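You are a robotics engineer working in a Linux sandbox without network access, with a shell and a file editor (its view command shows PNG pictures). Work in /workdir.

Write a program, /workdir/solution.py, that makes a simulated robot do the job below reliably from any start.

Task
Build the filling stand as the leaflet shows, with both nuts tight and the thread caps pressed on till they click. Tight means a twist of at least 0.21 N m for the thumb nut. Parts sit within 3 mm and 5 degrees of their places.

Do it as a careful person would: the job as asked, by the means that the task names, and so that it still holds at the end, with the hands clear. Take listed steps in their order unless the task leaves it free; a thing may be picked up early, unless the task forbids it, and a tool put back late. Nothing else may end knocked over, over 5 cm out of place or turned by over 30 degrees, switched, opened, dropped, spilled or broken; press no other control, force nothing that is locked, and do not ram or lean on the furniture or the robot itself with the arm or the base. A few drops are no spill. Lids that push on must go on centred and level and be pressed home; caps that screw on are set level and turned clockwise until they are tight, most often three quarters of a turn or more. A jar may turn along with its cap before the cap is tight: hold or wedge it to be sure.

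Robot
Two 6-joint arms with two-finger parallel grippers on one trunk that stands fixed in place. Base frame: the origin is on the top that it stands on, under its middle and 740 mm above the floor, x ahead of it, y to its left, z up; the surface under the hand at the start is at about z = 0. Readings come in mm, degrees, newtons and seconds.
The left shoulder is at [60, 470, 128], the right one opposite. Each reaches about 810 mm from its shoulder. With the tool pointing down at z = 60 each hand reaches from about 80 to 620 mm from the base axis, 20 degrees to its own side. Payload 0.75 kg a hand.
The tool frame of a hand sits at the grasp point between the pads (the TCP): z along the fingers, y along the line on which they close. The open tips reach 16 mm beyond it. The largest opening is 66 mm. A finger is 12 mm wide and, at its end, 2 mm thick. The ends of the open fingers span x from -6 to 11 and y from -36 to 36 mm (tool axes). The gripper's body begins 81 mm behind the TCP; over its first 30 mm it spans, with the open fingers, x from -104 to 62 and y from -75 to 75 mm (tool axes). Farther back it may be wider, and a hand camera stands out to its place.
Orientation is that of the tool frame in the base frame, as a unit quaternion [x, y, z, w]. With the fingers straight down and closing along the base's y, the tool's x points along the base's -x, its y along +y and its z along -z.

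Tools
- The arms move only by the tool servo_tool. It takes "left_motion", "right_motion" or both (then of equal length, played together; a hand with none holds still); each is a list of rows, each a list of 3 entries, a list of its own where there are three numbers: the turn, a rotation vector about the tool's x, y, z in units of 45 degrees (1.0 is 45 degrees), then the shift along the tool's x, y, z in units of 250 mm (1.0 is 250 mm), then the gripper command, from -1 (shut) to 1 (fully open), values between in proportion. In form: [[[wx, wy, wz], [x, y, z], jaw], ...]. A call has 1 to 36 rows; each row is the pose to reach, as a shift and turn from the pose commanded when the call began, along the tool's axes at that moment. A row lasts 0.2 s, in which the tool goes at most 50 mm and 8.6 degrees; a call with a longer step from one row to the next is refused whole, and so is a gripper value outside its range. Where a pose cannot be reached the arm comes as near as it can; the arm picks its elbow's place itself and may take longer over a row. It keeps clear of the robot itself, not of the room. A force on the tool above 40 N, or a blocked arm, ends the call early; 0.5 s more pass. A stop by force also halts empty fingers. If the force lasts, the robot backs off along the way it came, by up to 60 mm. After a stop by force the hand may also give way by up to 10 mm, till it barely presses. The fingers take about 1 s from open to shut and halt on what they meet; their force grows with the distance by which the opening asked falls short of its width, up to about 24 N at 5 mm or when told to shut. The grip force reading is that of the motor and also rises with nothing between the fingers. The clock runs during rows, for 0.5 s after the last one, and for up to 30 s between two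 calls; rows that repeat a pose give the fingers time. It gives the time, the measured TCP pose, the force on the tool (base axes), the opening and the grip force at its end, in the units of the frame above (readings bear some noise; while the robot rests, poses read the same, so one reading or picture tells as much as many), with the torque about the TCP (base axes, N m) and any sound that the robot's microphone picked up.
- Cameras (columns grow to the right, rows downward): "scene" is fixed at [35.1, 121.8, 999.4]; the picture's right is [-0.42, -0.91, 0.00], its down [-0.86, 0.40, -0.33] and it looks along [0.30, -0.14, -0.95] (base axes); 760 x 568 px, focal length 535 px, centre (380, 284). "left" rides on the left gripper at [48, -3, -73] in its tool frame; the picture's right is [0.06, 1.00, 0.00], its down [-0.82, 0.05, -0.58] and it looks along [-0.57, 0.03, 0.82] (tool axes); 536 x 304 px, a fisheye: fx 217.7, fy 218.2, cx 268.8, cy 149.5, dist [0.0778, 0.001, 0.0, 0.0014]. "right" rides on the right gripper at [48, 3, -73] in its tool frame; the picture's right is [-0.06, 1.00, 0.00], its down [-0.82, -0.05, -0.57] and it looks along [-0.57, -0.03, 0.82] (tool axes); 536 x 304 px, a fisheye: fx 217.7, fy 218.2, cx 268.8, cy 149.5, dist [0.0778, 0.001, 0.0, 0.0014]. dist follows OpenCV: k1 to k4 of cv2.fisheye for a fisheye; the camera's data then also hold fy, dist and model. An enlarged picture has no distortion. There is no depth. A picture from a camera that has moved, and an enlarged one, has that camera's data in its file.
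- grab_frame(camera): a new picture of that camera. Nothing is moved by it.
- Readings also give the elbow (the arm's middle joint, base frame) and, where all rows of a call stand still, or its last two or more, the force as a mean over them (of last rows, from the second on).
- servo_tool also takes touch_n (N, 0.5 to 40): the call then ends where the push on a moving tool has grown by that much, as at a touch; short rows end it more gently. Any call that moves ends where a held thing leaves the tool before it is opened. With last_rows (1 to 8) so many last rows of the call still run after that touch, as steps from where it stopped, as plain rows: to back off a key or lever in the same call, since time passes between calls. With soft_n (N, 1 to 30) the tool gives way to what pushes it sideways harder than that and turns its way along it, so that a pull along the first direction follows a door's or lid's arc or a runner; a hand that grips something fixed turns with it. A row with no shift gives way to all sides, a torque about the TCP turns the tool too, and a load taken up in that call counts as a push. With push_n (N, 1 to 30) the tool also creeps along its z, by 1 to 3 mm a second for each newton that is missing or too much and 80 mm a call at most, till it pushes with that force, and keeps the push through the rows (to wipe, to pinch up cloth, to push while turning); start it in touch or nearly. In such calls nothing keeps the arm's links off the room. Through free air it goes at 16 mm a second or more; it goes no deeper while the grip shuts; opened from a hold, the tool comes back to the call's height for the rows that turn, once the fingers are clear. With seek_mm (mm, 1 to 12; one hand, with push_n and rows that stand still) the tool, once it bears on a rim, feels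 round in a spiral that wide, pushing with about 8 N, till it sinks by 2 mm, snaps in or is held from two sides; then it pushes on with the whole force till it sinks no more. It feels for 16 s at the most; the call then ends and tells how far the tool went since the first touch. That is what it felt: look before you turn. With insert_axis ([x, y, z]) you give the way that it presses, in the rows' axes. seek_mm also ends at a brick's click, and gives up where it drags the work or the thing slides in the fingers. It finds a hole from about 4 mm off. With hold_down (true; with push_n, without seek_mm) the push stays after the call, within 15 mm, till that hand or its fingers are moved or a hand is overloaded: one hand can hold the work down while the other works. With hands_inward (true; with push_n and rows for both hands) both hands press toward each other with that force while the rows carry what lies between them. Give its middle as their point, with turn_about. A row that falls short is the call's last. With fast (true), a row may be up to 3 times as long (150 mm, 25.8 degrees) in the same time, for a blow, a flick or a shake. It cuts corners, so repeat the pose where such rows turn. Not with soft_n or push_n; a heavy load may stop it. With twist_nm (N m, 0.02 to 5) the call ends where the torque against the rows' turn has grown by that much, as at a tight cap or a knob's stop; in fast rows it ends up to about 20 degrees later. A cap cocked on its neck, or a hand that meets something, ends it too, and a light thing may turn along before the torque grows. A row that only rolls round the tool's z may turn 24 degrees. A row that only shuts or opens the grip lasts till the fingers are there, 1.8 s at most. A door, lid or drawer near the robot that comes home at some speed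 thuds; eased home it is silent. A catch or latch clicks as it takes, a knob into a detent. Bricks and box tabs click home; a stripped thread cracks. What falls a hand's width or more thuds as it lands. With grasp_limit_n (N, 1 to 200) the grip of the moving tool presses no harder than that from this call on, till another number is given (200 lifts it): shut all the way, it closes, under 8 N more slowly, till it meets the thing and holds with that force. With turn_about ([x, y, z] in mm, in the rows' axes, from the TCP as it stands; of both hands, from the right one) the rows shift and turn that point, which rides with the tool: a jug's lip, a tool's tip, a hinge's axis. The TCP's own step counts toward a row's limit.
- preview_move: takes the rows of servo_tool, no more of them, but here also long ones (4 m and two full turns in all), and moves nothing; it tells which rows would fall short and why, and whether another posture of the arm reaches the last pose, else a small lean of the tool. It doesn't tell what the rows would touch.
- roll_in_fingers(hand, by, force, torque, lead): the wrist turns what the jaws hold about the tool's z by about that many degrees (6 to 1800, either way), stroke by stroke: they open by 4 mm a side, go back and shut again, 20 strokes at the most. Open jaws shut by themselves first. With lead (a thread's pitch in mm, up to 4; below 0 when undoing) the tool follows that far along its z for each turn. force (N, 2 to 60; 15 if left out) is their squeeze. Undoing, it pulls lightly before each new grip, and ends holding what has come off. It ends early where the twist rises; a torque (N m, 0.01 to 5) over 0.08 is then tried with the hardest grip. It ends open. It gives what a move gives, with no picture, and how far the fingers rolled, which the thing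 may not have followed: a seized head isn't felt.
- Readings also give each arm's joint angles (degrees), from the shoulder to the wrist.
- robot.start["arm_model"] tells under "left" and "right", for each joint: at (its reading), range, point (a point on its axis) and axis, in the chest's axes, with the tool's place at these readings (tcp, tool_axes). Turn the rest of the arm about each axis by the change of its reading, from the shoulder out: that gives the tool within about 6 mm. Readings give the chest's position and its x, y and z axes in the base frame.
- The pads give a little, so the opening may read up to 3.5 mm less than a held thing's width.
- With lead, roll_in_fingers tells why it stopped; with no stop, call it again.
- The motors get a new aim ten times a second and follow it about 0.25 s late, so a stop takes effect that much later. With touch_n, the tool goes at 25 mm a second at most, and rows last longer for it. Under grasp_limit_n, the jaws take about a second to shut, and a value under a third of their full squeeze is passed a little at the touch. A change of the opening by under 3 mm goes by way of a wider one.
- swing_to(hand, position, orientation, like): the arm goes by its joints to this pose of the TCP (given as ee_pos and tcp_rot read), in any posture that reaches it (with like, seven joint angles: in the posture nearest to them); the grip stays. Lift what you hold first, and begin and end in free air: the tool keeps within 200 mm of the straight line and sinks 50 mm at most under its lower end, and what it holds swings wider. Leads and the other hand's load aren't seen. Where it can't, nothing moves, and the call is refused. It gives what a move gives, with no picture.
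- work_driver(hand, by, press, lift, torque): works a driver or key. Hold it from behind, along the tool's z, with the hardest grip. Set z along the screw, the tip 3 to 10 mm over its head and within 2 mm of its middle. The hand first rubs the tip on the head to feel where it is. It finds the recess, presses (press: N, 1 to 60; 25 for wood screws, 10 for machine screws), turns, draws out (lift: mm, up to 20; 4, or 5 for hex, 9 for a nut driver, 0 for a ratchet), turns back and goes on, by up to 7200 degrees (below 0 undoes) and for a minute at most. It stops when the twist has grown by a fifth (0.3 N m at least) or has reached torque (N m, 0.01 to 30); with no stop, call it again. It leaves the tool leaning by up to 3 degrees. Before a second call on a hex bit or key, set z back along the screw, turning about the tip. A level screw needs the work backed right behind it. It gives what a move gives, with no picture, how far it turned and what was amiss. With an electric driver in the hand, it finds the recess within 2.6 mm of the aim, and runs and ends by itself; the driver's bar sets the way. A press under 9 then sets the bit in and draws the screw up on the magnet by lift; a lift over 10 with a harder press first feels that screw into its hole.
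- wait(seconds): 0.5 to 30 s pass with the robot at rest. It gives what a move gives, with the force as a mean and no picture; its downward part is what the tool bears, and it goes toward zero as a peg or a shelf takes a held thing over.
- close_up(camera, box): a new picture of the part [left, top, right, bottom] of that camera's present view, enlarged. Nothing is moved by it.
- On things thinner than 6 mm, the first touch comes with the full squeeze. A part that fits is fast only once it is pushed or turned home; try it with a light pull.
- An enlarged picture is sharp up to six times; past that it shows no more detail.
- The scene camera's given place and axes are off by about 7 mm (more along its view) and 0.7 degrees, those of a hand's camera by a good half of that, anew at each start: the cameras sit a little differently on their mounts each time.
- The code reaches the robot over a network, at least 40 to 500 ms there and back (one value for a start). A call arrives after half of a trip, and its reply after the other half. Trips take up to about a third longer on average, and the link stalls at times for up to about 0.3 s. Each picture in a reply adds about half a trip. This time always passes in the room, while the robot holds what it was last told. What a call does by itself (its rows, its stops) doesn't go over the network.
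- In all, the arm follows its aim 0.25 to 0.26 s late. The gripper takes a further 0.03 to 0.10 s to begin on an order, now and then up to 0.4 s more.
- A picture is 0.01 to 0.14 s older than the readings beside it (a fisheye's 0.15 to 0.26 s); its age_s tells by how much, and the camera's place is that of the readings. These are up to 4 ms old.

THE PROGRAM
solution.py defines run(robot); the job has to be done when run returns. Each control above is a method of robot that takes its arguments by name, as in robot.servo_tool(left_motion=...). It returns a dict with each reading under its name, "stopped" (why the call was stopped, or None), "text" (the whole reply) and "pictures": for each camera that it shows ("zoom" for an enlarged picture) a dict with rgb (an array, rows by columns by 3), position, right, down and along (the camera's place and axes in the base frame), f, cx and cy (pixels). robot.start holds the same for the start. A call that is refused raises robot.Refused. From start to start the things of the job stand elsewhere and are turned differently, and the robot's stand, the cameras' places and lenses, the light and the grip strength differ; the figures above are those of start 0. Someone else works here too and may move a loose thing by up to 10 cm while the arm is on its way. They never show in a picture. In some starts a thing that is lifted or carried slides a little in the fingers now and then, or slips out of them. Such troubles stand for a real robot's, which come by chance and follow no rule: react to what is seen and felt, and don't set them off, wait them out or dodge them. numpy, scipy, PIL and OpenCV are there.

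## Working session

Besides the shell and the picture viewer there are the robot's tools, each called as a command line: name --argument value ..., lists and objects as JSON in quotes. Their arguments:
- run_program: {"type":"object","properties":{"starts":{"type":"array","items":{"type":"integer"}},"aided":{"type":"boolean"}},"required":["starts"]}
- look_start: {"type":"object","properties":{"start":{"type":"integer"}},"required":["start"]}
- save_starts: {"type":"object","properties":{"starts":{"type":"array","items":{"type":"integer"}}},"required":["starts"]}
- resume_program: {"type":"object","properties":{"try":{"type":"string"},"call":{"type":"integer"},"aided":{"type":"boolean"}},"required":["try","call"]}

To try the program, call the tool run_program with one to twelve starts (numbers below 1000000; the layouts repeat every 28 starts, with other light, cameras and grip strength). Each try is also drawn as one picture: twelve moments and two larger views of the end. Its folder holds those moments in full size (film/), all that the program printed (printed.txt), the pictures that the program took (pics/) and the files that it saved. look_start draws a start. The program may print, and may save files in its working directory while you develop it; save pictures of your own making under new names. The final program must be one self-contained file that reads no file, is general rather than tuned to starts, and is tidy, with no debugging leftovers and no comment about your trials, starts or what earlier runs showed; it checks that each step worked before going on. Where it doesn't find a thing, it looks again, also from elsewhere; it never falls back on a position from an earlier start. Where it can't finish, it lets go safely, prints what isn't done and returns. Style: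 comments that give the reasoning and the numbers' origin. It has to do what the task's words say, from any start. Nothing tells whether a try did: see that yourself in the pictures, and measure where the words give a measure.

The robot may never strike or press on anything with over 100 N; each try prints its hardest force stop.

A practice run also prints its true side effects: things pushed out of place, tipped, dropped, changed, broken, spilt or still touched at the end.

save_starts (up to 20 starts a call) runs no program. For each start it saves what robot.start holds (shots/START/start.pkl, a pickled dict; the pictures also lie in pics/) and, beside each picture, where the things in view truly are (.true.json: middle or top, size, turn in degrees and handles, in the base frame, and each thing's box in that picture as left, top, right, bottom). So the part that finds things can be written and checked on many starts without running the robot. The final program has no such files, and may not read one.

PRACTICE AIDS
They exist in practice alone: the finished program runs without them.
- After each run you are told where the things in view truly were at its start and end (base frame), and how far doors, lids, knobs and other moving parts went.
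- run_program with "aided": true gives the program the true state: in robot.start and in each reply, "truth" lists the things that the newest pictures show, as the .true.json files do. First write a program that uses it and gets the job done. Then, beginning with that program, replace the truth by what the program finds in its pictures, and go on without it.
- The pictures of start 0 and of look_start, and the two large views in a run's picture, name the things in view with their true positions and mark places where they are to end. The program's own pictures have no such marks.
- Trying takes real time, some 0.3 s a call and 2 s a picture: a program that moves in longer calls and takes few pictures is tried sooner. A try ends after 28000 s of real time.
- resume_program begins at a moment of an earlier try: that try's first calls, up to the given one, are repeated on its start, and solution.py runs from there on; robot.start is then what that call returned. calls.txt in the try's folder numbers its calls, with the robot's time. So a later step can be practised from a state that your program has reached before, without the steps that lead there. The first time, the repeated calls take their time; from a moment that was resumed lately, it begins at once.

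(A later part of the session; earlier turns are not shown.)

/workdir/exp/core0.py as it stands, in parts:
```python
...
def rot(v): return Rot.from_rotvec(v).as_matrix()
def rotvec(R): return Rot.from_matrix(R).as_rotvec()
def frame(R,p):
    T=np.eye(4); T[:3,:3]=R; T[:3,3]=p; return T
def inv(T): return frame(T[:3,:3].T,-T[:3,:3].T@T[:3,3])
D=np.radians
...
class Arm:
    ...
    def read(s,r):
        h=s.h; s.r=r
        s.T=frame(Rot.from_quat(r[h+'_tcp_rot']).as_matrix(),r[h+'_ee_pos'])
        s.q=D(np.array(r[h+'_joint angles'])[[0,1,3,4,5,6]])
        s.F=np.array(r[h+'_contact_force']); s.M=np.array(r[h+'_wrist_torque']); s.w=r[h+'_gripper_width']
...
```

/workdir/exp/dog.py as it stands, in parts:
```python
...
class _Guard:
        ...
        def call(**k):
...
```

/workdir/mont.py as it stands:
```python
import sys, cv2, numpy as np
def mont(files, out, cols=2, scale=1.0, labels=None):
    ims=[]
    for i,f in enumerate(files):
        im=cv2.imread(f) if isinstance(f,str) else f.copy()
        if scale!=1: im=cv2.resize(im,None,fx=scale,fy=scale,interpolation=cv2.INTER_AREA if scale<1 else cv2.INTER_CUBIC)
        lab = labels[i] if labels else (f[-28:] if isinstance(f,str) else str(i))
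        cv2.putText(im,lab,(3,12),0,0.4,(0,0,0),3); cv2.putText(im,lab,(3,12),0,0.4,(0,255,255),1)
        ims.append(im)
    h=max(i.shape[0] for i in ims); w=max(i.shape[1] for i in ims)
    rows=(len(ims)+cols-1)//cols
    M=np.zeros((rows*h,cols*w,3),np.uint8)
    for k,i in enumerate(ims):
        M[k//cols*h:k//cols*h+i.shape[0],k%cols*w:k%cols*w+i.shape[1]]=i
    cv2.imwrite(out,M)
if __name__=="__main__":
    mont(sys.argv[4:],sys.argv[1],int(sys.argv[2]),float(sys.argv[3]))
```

```bash
cd /workdir; for s in 0 1 3 9; do stat -c '%y' runs/005_start$s/solution.py runs/005_start$s/log.pkl runs/005_start$s/printed.txt | cut -c12-19 | tr '\n' ' '; echo; done; python3 mont.py tmp/a.png 3 1 $(ls runs/005_start0/pics/*_right.png | sed -n '2,13p')
```

```text
23:57:50 00:00:28 00:00:28 
23:57:54 00:00:45 00:00:45 
23:57:52 00:00:31 00:00:31 
23:57:53 00:00:36 00:00:36 
```

View /workdir/tmp/a.png

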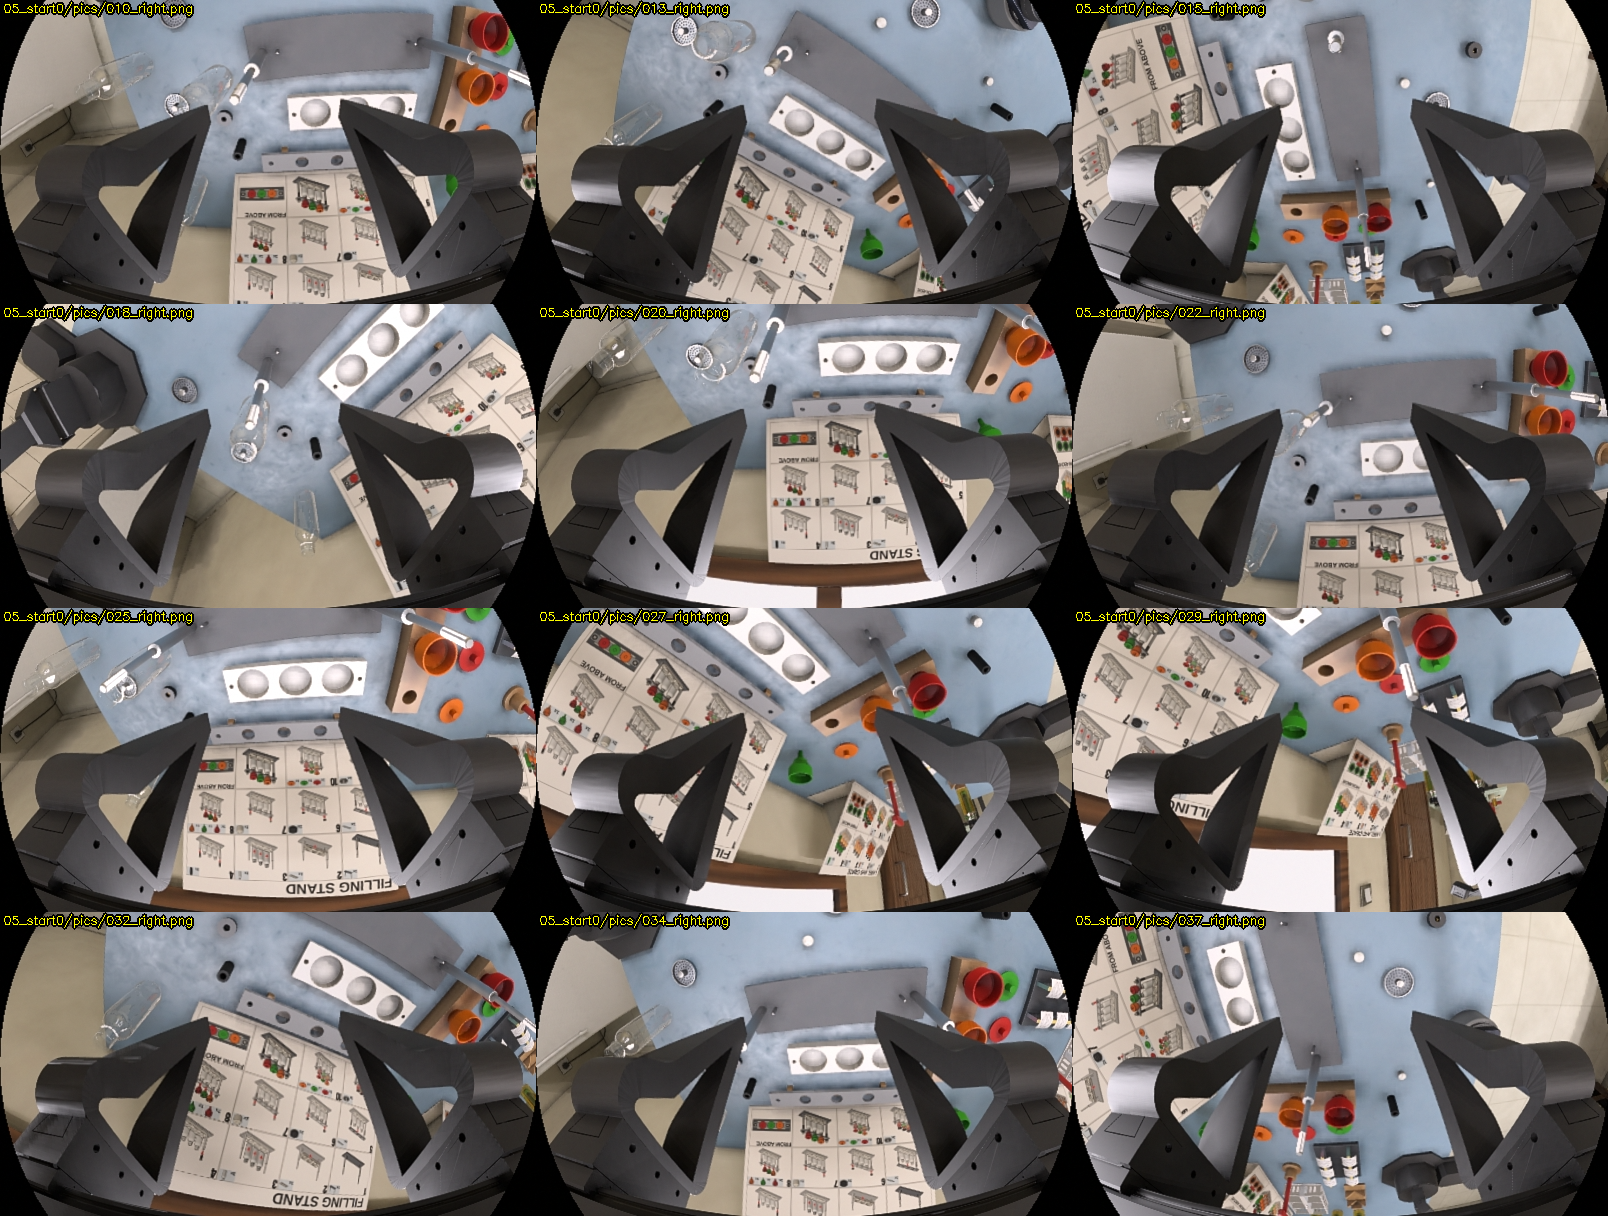

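```bash
cd /workdir; python3 mont.py tmp/a.png 1 2 runs/005_start1/pics/004_zoom.png;  python3 mont.py tmp/b.png 2 1 runs/005_start1/pics/00[5678]_zoom.png
```

```text
(no output)
```

View /workdir/tmp/a.png

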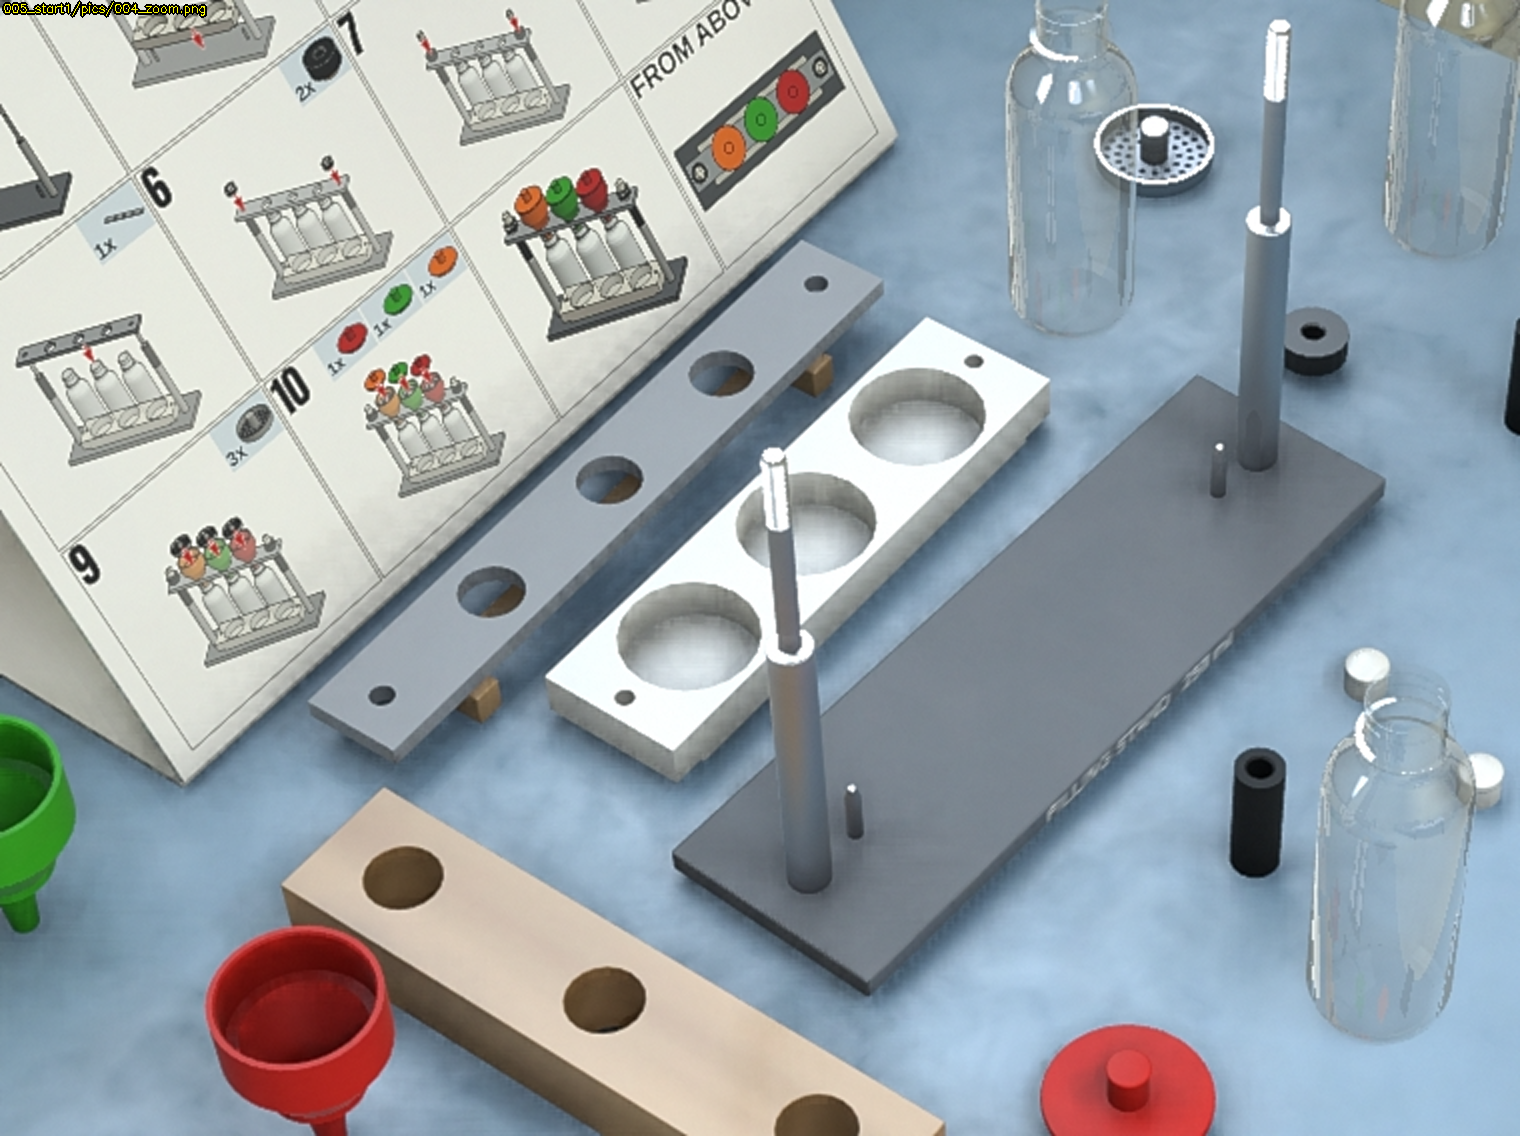

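View /workdir/tmp/b.png

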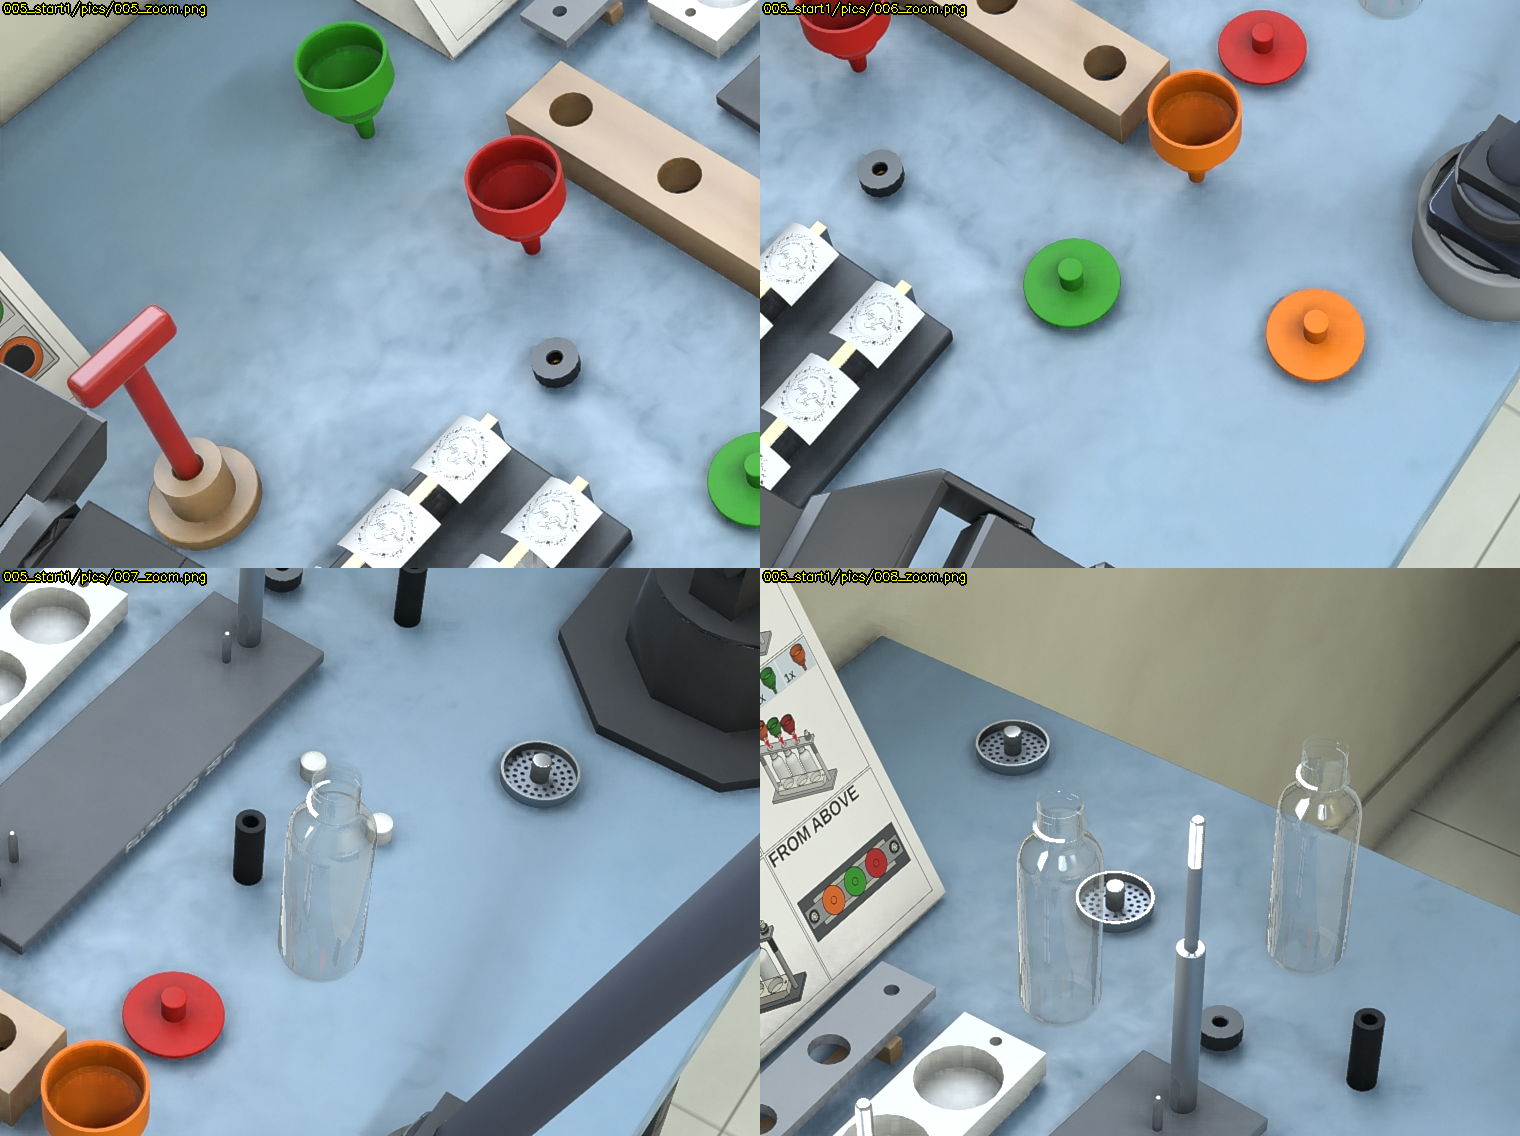

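```bash
cd /workdir; cat > tmp/m1.py <<'EOF'
import json,numpy as np
from scipy.optimize import least_squares
from scipy.spatial.transform import Rotation as Rot
m=json.load(open('runs/005_start1/pics/004_zoom.json'))
R0=np.array([m['right'],m['down'],m['along']]).T; p0=np.array(m['position'])
def Rz(a): return Rot.from_rotvec([0,0,np.radians(a)]).as_matrix()
def proj(x,P):
    R=Rot.from_rotvec(x[:3]).as_matrix()@R0; c=(np.atleast_2d(P)-p0-x[3:6])@R
    return 2*(c[:,:2]/c[:,2:]*m['f']+[m['cx'],m['cy']])
def W(o,P): return np.array(P,float)@Rz(o[2]).T+[o[0],o[1],0]
names='th ps sh top pin pinz pp hp rp rh thr'.split()
def res(x):
    th,ps,sh,top,pin,pinz,pp,hp,rp,rh,thr=x[6:17]; top=221
    b=[327,-172,x[17]]; t=x[18:21]; r=x[21:24]
    P=[W(b,[[150,45,th],[150,-45,th],[-150,-45,th],[-150,45,th],[ps,0,th],[ps,0,sh],[ps,0,top],[-ps,0,th],[-ps,0,sh],[-ps,0,top],[pin,0,th],[pin,0,pinz],[-pin,0,th],[-pin,0,pinz],[ps,0,thr],[-ps,0,thr]]),
       W(t,[[113,29.5,22],[113,-29.5,22],[-113,-29.5,22],[-113,29.5,22],[pp,0,22],[0,0,22],[-pp,0,22],[hp,0,22],[-hp,0,22]]),
       W(r,[[145,20,22],[145,-20,22],[-145,-20,22],[-145,20,22],[rh,0,22],[rp,0,22],[0,0,22],[-rp,0,22],[-rh,0,22]])]
    U=[(1198,375),(1385,482),(868,984),(673,853),(1258,460),(1268,220),(1280,27),(809,878),(790,647),(774,456),(1217,492),(1219,446),(854,833),(852,788),(1276,97),(777,525),
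       (927,318),(1049,381),(675,752),(547,676),(917,416),(806,523),(689,636),(973,361),(624,697),
       (801,240),(883,286),(394,752),(310,703),(816,284),(721,373),(609,480),(491,591),(382,695)]
    return np.r_[(proj(x,np.vstack(P))-U).ravel(),x[:3]/0.012,x[3:6]/7,(t[:2]-[433,-169])/.4,(r[:2]-[506,-144])/.4,(x[17]+93)/.4]
x0=np.r_[np.zeros(6),8,127,140,221,105,30,65,105,65,127,195,-93,433,-169,-90,506,-144,-89]
s=least_squares(res,x0); x=s.x
print(np.round(x[:6],3),dict(zip(names,np.round(x[6:17],1))),x[17:].round(1),np.abs(s.fun).max())
def sc(P): return np.linalg.norm(np.array(P)-p0-x[3:6])
def mm(px,P): 
    R=Rot.from_rotvec(x[:3]).as_matrix()@R0; return round(px/2/m['f']*((np.array(P)-p0-x[3:6])@R)[2],1)
print('post d',mm(46,[333,-45,140]),'stud',mm(24,[333,-45,180]),'thread',mm(26,[333,-45,210]),'pin',mm(17,[333,-65,20]),'pocket',mm(140,[433,-169,22]),'trayhole',mm(21,[433,-65,22]),'railhole',mm(67,[506,-144,22]),'small',mm(25,[506,-20,22]))
print('nut',mm(70,[330,-355,10]),'nuthole',mm(25,[330,-355,10]),'cap',mm(47,[220,-230,14]),'spacer',mm(52,[220,-148,50]),mm(28,[220,-148,50]),'lid',mm(175,[196,-35,10]),'knob',mm(43,[196,-35,26]),'strainer',mm(121,[455,-428,9]),mm(28,[455,-428,18]),'neck',mm(86,[154,-125,154]),'rackhole',mm(82,[333,60,30]))
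EOF
python3 tmp/m1.py
```

```text
[-5.000e-03 -3.000e-03  7.000e-03  4.470e-01  2.525e+00  5.943e+00] {'th': np.float64(12.8), 'ps': np.float64(128.6), 'sh': np.float64(133.8), 'top': np.float64(2708.7), 'pin': np.float64(104.5), 'pinz': np.float64(38.8), 'pp': np.float64(68.3), 'hp': np.float64(104.4), 'rp': np.float64(68.2), 'rh': np.float64(128.4), 'thr': np.float64(190.7)} [ -93.5  432.6 -169.   -90.3  506.  -143.9  -89.3] 5.004980613876171
post d 14.7 stud 7.5 thread 7.9 pin 5.9 pocket 51.8 trayhole 7.5 railhole 25.0 small 8.9
nut 27.2 nuthole 9.7 cap 16.9 spacer 17.7 9.5 lid 58.0 knob 14.1 strainer 49.7 11.5 neck 26.7 rackhole 26.8
```

```bash
cd /workdir
cat > exp/vis0.py <<'EOF'
import sys,json,glob
exec(open('/workdir/exp/core0.py').read())
class View:
    def __init__(s,m,rgb):
        s.rgb=rgb; s.T=frame(Rot.from_matrix(np.array([m['right'],m['down'],m['along']]).T).as_matrix(),m['position'])
        s.f=np.array([m['f'],m.get('fy',m['f'])]); s.c=np.array([m['cx'],m['cy']])-0.5*OFF; s.dist=m.get('dist') if m.get('model')=='fisheye' else None
        lab=cv2.cvtColor(rgb.astype(np.float32)/255,cv2.COLOR_RGB2Lab)
        s.lab=cv2.GaussianBlur(lab,(0,0),0.6); s.h,s.w=rgb.shape[:2]
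        s.mask=np.ones((s.h,s.w),bool)
    def pix(s,C):
        if s.dist is None: return C[...,:2]/np.maximum(C[...,2:],1e-3)*s.f+s.c
        r=np.hypot(C[...,0],C[...,1])+1e-9; t=np.arctan2(r,C[...,2]); t2=t*t; k=s.dist
        return C[...,:2]*(t*(1+t2*(k[0]+t2*(k[1]+t2*(k[2]+t2*k[3]))))/r)[...,None]*s.f+s.c
    def project(s,P,T=None):
        T=s.T if T is None else T
        return s.pix((P-T[:3,3])@T[:3,:3])
    def ok(s,uv,m=2):
        g=(uv[...,0]>m)&(uv[...,0]<s.w-1-m)&(uv[...,1]>m)&(uv[...,1]<s.h-1-m)
        i=np.clip(uv,0,[s.w-1,s.h-1]).round().astype(int)
        return g&s.mask[i[...,1],i[...,0]]
    def search(s,uv,n,K,gmin=1.0):
        t=np.arange(-K-2,K+3,dtype=np.float32)
        G=(uv[:,None]+t[None,:,None]*n[:,None]).astype(np.float32)
        tg=np.c_[-n[:,1],n[:,0]].astype(np.float32)[:,None]
        pr=sum(cv2.remap(s.lab,G+k*tg,None,cv2.INTER_LINEAR,borderMode=cv2.BORDER_REPLICATE) for k in(-1,0,1))/3
        g=np.linalg.norm(pr[:,2:]-pr[:,:-2],axis=2)/2
        a,b,c=g[:,:-2],g[:,1:-1],g[:,2:]
        sc=np.where((b>=a)&(b>c)&(b>gmin),np.sqrt(b)*np.exp(-0.5*(t[2:-2]/(0.6*K))**2),0)
        j=sc.argmax(1); i=np.arange(len(uv))
        a,b,c=a[i,j],b[i,j],c[i,j]
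        return t[2:-2][j]+0.5*(a-c)/np.minimum(a-2*b+c,-1e-6),np.where(sc[i,j]>0,b/(b+3),0)
    def channels(s,sig):
        gx=cv2.Sobel(s.lab,-1,1,0)/8; gy=cv2.Sobel(s.lab,-1,0,1)/8
        out=[]
        for k in range(8):
            a=k*np.pi/8; g=np.linalg.norm(gx*np.cos(a)+gy*np.sin(a),axis=2); h=np.linalg.norm(gy*np.cos(a)-gx*np.sin(a),axis=2)
            e=np.maximum(g-1.5*h,0); e=(e/(e+2))*s.mask
            e=cv2.GaussianBlur(e.astype(np.float32),(0,0),sig); out.append(e-cv2.GaussianBlur(e,(0,0),4*sig))
        return np.array(out)
OFF=1
def circle(c,r,n=32):
    a=np.arange(n)*2*np.pi/n; e=np.c_[np.cos(a),np.sin(a),0*a]
    return np.c_[np.array(c)+r*e,-e[:,1],e[:,0],0*a]
def line(a,b,n):
    a=np.array(a,float);b=np.array(b,float); t=(np.arange(n)+.5)/n
    return np.c_[a+t[:,None]*(b-a),np.tile((b-a)/np.linalg.norm(b-a),(n,1))]
def sides(c,r,z0,z1,eye,n):
    d=eye[:2]-c; L=np.linalg.norm(d); a=np.arctan2(d[1],d[0]); b=np.arccos(min(1,r/L))
    return np.vstack([line([*(c+r*np.array([np.cos(a+s*b),np.sin(a+s*b)])),z0],[*(c+r*np.array([np.cos(a+s*b),np.sin(a+s*b)])),z1],n) for s in(1,-1)])
def rect(l,w,z,n=30):
    C=[[l/2,w/2,z],[-l/2,w/2,z],[-l/2,-w/2,z],[l/2,-w/2,z]]
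    return np.vstack([line(C[i],C[(i+1)%4],n if i%2==0 else max(4,int(n*w/l))) for i in range(4)])
def place(E,T): return np.c_[E[:,:3]@T[:3,:3].T+T[:3,3],E[:,3:]@T[:3,:3].T]
def pl(o): return frame(Rz(D(o[2])),[o[0],o[1],0])
def normals(v,E,T=None):
    uv=v.project(E[:,:3],T); t=v.project(E[:,:3]+0.1*E[:,3:],T)-uv; t/=np.linalg.norm(t,axis=1)[:,None]+1e-9
    return uv,np.c_[t[:,1],-t[:,0]]
def load(run):
    log=pickle.load(open(run+'/log.pkl','rb')); out=[]
    for e in log:
        if e['tag']=='pic':
            f=glob.glob(run+'/pics/%03d_*.png'%e['n'])[0]
            v=View(e['meta'],cv2.imread(f)[...,::-1].copy()); v.e=e; v.file=f; out.append(v)
    return log,out
def draw(v,E,T=None,s=2,col=(0,255,255),im=None):
    if im is None: im=cv2.resize(v.rgb[...,::-1].copy(),None,fx=s,fy=s,interpolation=cv2.INTER_CUBIC)
    for u in v.project(E[:,:3],T):
        if np.abs(u).max()<3000: cv2.circle(im,tuple(np.round(((u+.5)*s-.5)*8).astype(int).tolist()),6,col,-1,cv2.LINE_AA,3)
    return im
EOF
cat > tmp/ba.py <<'EOF'
exec(open('/workdir/exp/vis0.py').read())
from scipy.optimize import least_squares
from mont import mont
G0=dict(th=12,ps=128.5,sh=133,pr=7.5,sr=3.9,pin=104.5,pp=68,pk=26,tw=59,tl=226,hr=3.8,rr=12.5,rs=4.5,top=221)
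def model(g,objs,eye):
    b,t,r=[pl(o) for o in objs]; e=(inv(b)@np.r_[eye,1])[:3]
    B=[rect(300,90,g['th'],40)]
    for s in(1,-1):
        c=np.array([s*g['ps'],0]); B+=[sides(c,g['pr'],30,g['sh']-4,e,12),sides(c,g['sr'],g['sh']+15,218,e,12),circle([*c,g['sh']],g['pr'],12),circle([*c,g['top']],g['sr']-.5,8)]
    Tt=[rect(g['tl'],g['tw'],22)]+[circle([k*g['pp'],0,22],g['pk'],24) for k in(-1,0,1)]+[circle([k*g['pin'],0,22],g['hr'],8) for k in(-1,1)]
    Rr=[rect(290,40,22)]+[circle([k*g['pp'],0,22],g['rr'],16) for k in(-1,0,1)]+[circle([k*g['ps'],0,22],g['rs'],8) for k in(-1,1)]
    return np.vstack([place(np.vstack(B),b),place(np.vstack(Tt),t),place(np.vstack(Rr),r)])
def dT(T,x): return frame(rot(x[:3])@T[:3,:3],T[:3,3]+x[3:6])
def coarse(v,E,T,tcp):
    ch=v.channels(2.0); uv,n=normals(v,E,T); o=np.round(np.arctan2(n[:,1],n[:,0])/(np.pi/8)).astype(int)%8
    best=(-1,None)
    g=D(np.arange(-8,8.1,1)); H=np.array([[a,b,c] for a in g for b in g for c in g[2:-2:2]])
    Rm=Rot.from_rotvec(H).as_matrix()
    C=np.einsum('nj,hjk->hnk',E[:,:3]-tcp,Rm@T[:3,:3])-(T[:3,3]-tcp)@T[:3,:3]
    U=v.pix(C); ok=v.ok(U); I=np.clip(U,0,[v.w-1,v.h-1]).round().astype(int)
    S=(ch[o[None],I[...,1],I[...,0]]*ok).sum(1); k=S.argmax()
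    return frame(Rm[k]@T[:3,:3],tcp+Rm[k]@(T[:3,3]-tcp))
def refine(v,g,objs,T,Ks):
    for K in Ks:
        E=model(g,objs,T[:3,3]); uv,n=normals(v,E,T); d,w=v.search(uv,n,K); w=w*v.ok(uv)
        J=np.array([((v.project(E[:,:3],dT(T,np.eye(6)[i]*h))-uv)*n).sum(1)/h for i,h in enumerate([1e-4]*3+[.01]*3)]).T
        x=np.zeros(6)
        for i in range(6):
            ww=w/(1+((d-J@x)/(K/5))**2)**2
            A=J.T@(ww[:,None]*J); x=np.linalg.solve(A+np.diag([10]*3+[.001]*3),J.T@(ww*d))
        T=dT(T,x)
    return T,ww.sum(),np.sqrt(np.diag(np.linalg.inv(A+1e-9*np.eye(6))))
if __name__=='__main__':
  for st in [0,1,3,9]:
    log,V=load(f'runs/005_start{st}')
    tr={t['name']:[*t['centre'][:2],t['yaw']] for t in V[0].e['truth']}; objs=np.array([tr[k] for k in('stand base','drip tray','funnel rail')])
    H=[v for v in V if v.dist is not None]
    for h in('left','right'):
        hs=[v for v in H if v.e['h']==h]; L=np.array([v.lab[...,0] for v in hs])
        m=(np.percentile(L,70,axis=0)<40); m=cv2.dilate(cv2.morphologyEx(m.astype(np.uint8),cv2.MORPH_OPEN,np.ones((3,3))),np.ones((9,9)))==0
        for v in hs: v.mask=m
    use=[V[1]]; V[1].Tf=refine(V[1],G0,objs,V[1].T,[20,20,12,12,8,5,3])[0]
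    for v in H:
        T=coarse(v,model(G0,objs,v.T[:3,3]),v.T,v.e['T'][:3,3]); v.Tf,v.n,v.sd=refine(v,G0,objs,T,[8,8,6,5,4,3,3,2])
        if v.n>50: use.append(v)
    g=dict(G0); keys=list(g); o0=objs.copy()
    for it in range(6):
        ng=len(keys)+9; N=ng+6*len(use); A=np.zeros((N,N)); b=np.zeros(N)
        for k,v in enumerate(use):
            T=v.Tf; E=model(g,objs,T[:3,3]); uv,n=normals(v,E,T); d,w=v.search(uv,n,3 if v.dist is None else 2); w=w*v.ok(uv)/(1+(d/.6)**2)**2
            J=np.zeros((len(E),N))
            for i,key in enumerate(keys): J[:,i]=((v.project(model({**g,key:g[key]+.01},objs,T[:3,3])[:,:3],T)-uv)*n).sum(1)/.01
            for i in range(9): J[:,len(keys)+i]=((v.project(model(g,objs+.01*np.eye(9)[i].reshape(3,3),T[:3,3])[:,:3],T)-uv)*n).sum(1)/.01
            for i,h in enumerate([1e-4]*3+[.01]*3): J[:,ng+6*k+i]=((v.project(E[:,:3],dT(T,np.eye(6)[i]*h))-uv)*n).sum(1)/h
            A+=J.T@(w[:,None]*J); b+=J.T@(w*d)
        i=np.arange(len(keys),ng); A[i,i]+=3; b[i]+=3*(o0-objs).ravel()
        x=np.linalg.solve(A+1e-4*np.eye(N),b)
        for i,key in enumerate(keys): g[key]+=x[i]
        objs=objs+x[len(keys):ng].reshape(3,3)
        for k,v in enumerate(use): v.Tf=dT(v.Tf,x[ng+6*k:ng+6*k+6])
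    print(st,{k:round(float(x),2) for k,x in g.items()},(objs-o0).round(1).ravel())
    out=[]
    for v in use[1:]:
        Tt=v.Tf@inv(v.T)@v.e['T']
        out.append(dict(h=v.e['h'],q=v.e['q'],T=v.e['T'],Tt=Tt,F=v.e['F'],M=v.e['M'],cmd=v.e['cmd'],n=v.n,sd=v.sd,Tc=v.T,Tcf=v.Tf))
        if st==0: print(v.e['h'],v.e['T'][:3,3].round(),np.degrees(v.e['q']).round(),'dp',(Tt[:3,3]-v.e['T'][:3,3]).round(1),'dr',np.degrees(rotvec(Tt[:3,:3]@v.e['T'][:3,:3].T)).round(1),int(v.n))
    pickle.dump(out,open(f'tmp/ba{st}.pkl','wb'))
    if st==0: mont([draw(v,model(g,objs,v.Tf[:3,3]),v.Tf,1) for v in use[1::2]],'tmp/a.png',3)
EOF
time PYTHONPATH=. python3 tmp/ba.py
```

```text
Traceback (most recent call last):
  File "/workdir/tmp/ba.py", line 1, in <module>
    exec(open('/workdir/exp/vis0.py').read())
    ~~~~^^^^^^^^^^^^^^^^^^^^^^^^^^^^^^^^^^^^^
  File "<string>", line 2, in <module>
  File "<string>", line 2, in <module>
ModuleNotFoundError: No module named 'cv2'

real	0m0.370s
user	0m0.321s
sys	0m0.068s
```

View /workdir/tmp/a.png

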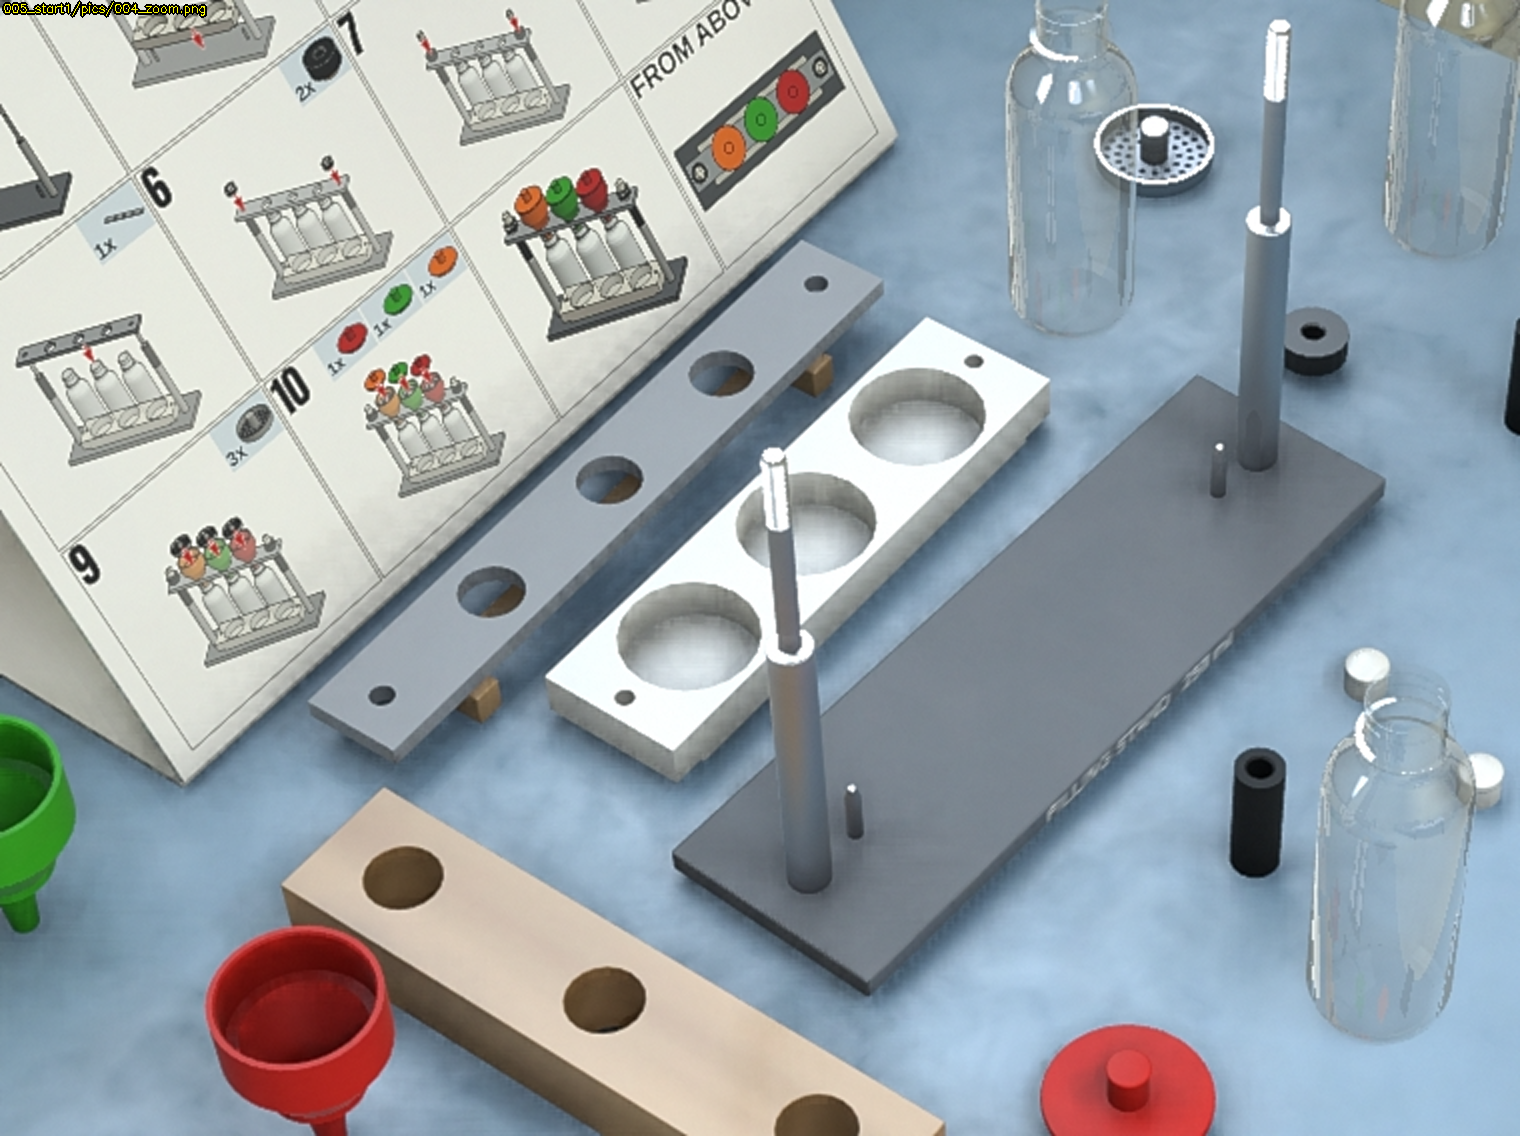

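```bash
cd /workdir; sed -i "1i import sys; sys.path.insert(0,'/workdir')" exp/vis0.py; time python3 tmp/ba.py
```

```text
Traceback (most recent call last):
  File "/workdir/tmp/ba.py", line 35, in <module>
    log,V=load(f'runs/005_start{st}')
          ~~~~^^^^^^^^^^^^^^^^^^^^^^^
  File "<string>", line 63, in load
IndexError: list index out of range

real	0m1.769s
user	0m1.460s
sys	0m0.283s
```

```bash
cd /workdir; python3 - <<'EOF'
s=open('exp/vis0.py').read()
s=s.replace("f=glob.glob(run+'/pics/%03d_*.png'%e['n'])[0]","f=files[len(out)]").replace("out=[]\n    for e in log","out=[]; files=[f for f in sorted(glob.glob(run+'/pics/*.png')) if '/000_' not in f]\n    for e in log")
open('exp/vis0.py','w').write(s)
EOF
sed -n 8,22p runs/005_start0/calls.txt | tr '\n' ';'; time python3 tmp/ba.py
```

```text
8 5.0 s close_up;9 7.9 s servo_tool;10 8.0 s grab_frame;11 10.1 s servo_tool;12 10.2 s grab_frame;13 12.6 s servo_tool;14 12.7 s grab_frame;15 17.1 s servo_tool;16 17.2 s grab_frame;17 19.7 s servo_tool;18 19.8 s grab_frame;19 21.8 s servo_tool;20 21.9 s grab_frame;21 23.8 s servo_tool;22 23.9 s grab_frame;0 {'th': 14.05, 'ps': 128.44, 'sh': 133.59, 'pr': 7.8, 'sr': 3.79, 'pin': 103.98, 'pp': 68.0, 'pk': 25.62, 'tw': 59.81, 'tl': 226.73, 'hr': 3.21, 'rr': 12.07, 'rs': 4.3, 'top': 221.35} [-0.3 -0.1  0.1 -0.  -0.1 -0.4  0.3  0.2  0. ]
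right [ 299. -202.  274.] [ 48.   1.  80.   0. 100.  48.] dp [ 1.4 -1.5 12.8] dr [-4.   1.1 -2.5] 122
right [ 299. -200.  275.] [ 48.   1.  79.   0. 100.   8.] dp [ 2.5 -0.9 13.7] dr [-4.1  0.6 -2.6] 141
right [ 299. -200.  275.] [ 48.   2.  79.   0. 100. -41.] dp [ 4.  -1.3 12.3] dr [-3.5  0.2 -2.6] 118
right [ 300. -200.  275.] [ 48.   2.  79.   0. 100.  93.] dp [-2.  -2.5  9.5] dr [-3.1  0.7 -2.3] 113
right [ 302. -197.  270.] [ 58.  -5.  90. -17.  86.  58.] dp [ 0.8  1.6 15.6] dr [-3.8  1.3 -3.5] 121
right [ 300. -201.  275.] [ 43.   8.  72.  11. 111.  46.] dp [ 3.1 -4.7 11.6] dr [-3.8  0.9 -1.8] 115
right [ 319. -102.  274.] [ 58.  17.  59.  -8. 100.  57.] dp [ 0.5 -8.6  9.8] dr [-2.4  0.6 -2.5] 151
right [321. -97. 264.] [55.  4. 82. -0. 72.  0.] dp [ 2.  -9.2  5.9] dr [-2.6  0.8 -2.3] 130
right [310. -24. 270.] [61.  8. 78. -1. 61.  1.] dp [ 4.2 -8.5  5.7] dr [-3.   1.5 -2.2] 56
right [ 400. -249.  269.] [33.  4. 78. -0. 90.  3.] dp [ 1.3 -7.5  7.5] dr [-2.   1.5 -2.1] 128
right [ 221. -132.  274.] [ 65.   4.  76.  -0. 100.  64.] dp [ 4.  -9.2  9.7] dr [-2.9  0.3 -2.1] 119
right [ 220. -131.  274.] [ 65.   4.  76.  -0. 101. -25.] dp [ 7.2 -5.2 10.5] dr [-3.1 -0.5 -2.5] 130
right [ 203. -297.  277.] [ 50. -24. 104.   0. 101.  50.] dp [ 1.8 -8.7 10.1] dr [-2.8  0.9 -2.2] 73
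right [ 202. -299.  277.] [ 46. -37. 115.   4.  84. -13.] dp [ 0.7 -3.9 11.8] dr [-3.2  1.4 -2.8] 125
right [ 330. -380.  277.] [ 18. -13.  95.   0.  99. -12.] dp [ 0.4 -6.1  9.4] dr [-2.   1.5 -2. ] 70
right [ 449. -401.  254.] [ 10.   8.  75.  -0.  98. -30.] dp [ 1.1 -5.2  9. ] dr [-1.6  1.7 -2. ] 70
right [ 450. -400.  255.] [ 10.   8.  75.  -0.  98. -80.] dp [ 3.3 -2.6  8.3] dr [-1.3  1.5 -2. ] 170
right [ 255. -448.  299.] [  6. -29. 103.   0. 106. -54.] dp [ 1.6 -5.2 10.4] dr [-1.5  1.7 -2.1] 155
right [ 299. -201.  275.] [ 48.   1.  80.   0. 100.  48.] dp [ 1.5  0.3 13.6] dr [-4.3  1.1 -2.6] 120
left [302. 102. 254.] [ 57.  18.  61.   0. 102.  57.] dp [-0.1  2.4 -3.7] dr [-0.9  1.3 -2. ] 104
left [301. 101. 255.] [ 57.  18.  61.   0. 102.   7.] dp [-1.  -0.  -4.5] dr [-1.1  1.2 -2.1] 145
left [301. 100. 255.] [ 57.  18.  61.   0. 102. -33.] dp [-2.7 -0.7 -5.1] dr [-1.3  1.4 -1.9] 128
left [302.  98. 245.] [59.  2. 88. -4. 68.  9.] dp [ 1.  -1.2 -3.9] dr [-0.6  0.7 -1.4] 136
left [303.   2. 270.] [63. 11. 74. -2. 61.  4.] dp [ 1.1 -1.4 -3.4] dr [-0.1  0.5 -1.3] 129
left [202. 197. 251.] [62. -9. 96.  0. 94. 22.] dp [-1.5 -0.8 -5. ] dr [-0.9  1.4 -1.7] 136
left [200. 201. 160.] [ 62.  -9. 113.   0.  76.  22.] dp [-0.8 -0.6 -5. ] dr [-0.9  1.5 -1. ] 115
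left [420. 230. 254.] [ 34.  16.  64.  -0. 101. -56.] dp [-0.5 -1.3 -4.4] dr [-2.1  1.2 -1.9] 183
left [302. 101. 254.] [ 57.  18.  61.   0. 102.  56.] dp [-0.2  2.4 -3.9] dr [-0.9  1.3 -2. ] 100
1 {'th': 13.97, 'ps': 128.26, 'sh': 133.77, 'pr': 7.78, 'sr': 3.83, 'pin': 104.19, 'pp': 68.14, 'pk': 25.57, 'tw': 60.21, 'tl': 227.06, 'hr': 3.24, 'rr': 11.91, 'rs': 4.21, 'top': 221.47} [ 0.2 -0.1 -0.2 -0.1 -0.  -0.2 -0.1  0.2 -0.1]
3 {'th': 13.91, 'ps': 127.97, 'sh': 133.31, 'pr': 7.68, 'sr': 3.74, 'pin': 103.96, 'pp': 67.98, 'pk': 25.23, 'tw': 60.35, 'tl': 226.91, 'hr': 3.17, 'rr': 11.62, 'rs': 4.09, 'top': 221.49} [-0.  -0.1 -0.1  0.3  0.3 -0.1 -0.2 -0.2  0.1]
9 {'th': 14.01, 'ps': 128.18, 'sh': 133.28, 'pr': 7.82, 'sr': 3.85, 'pin': 104.15, 'pp': 68.08, 'pk': 25.31, 'tw': 60.42, 'tl': 227.32, 'hr': 3.12, 'rr': 12.08, 'rs': 4.26, 'top': 221.25} [ 0.  -0.2 -0.4  0.2 -0.  -0.4 -0.2  0.3 -0. ]
real	2m21.935s
user	3m15.866s
sys	0m2.650s
```

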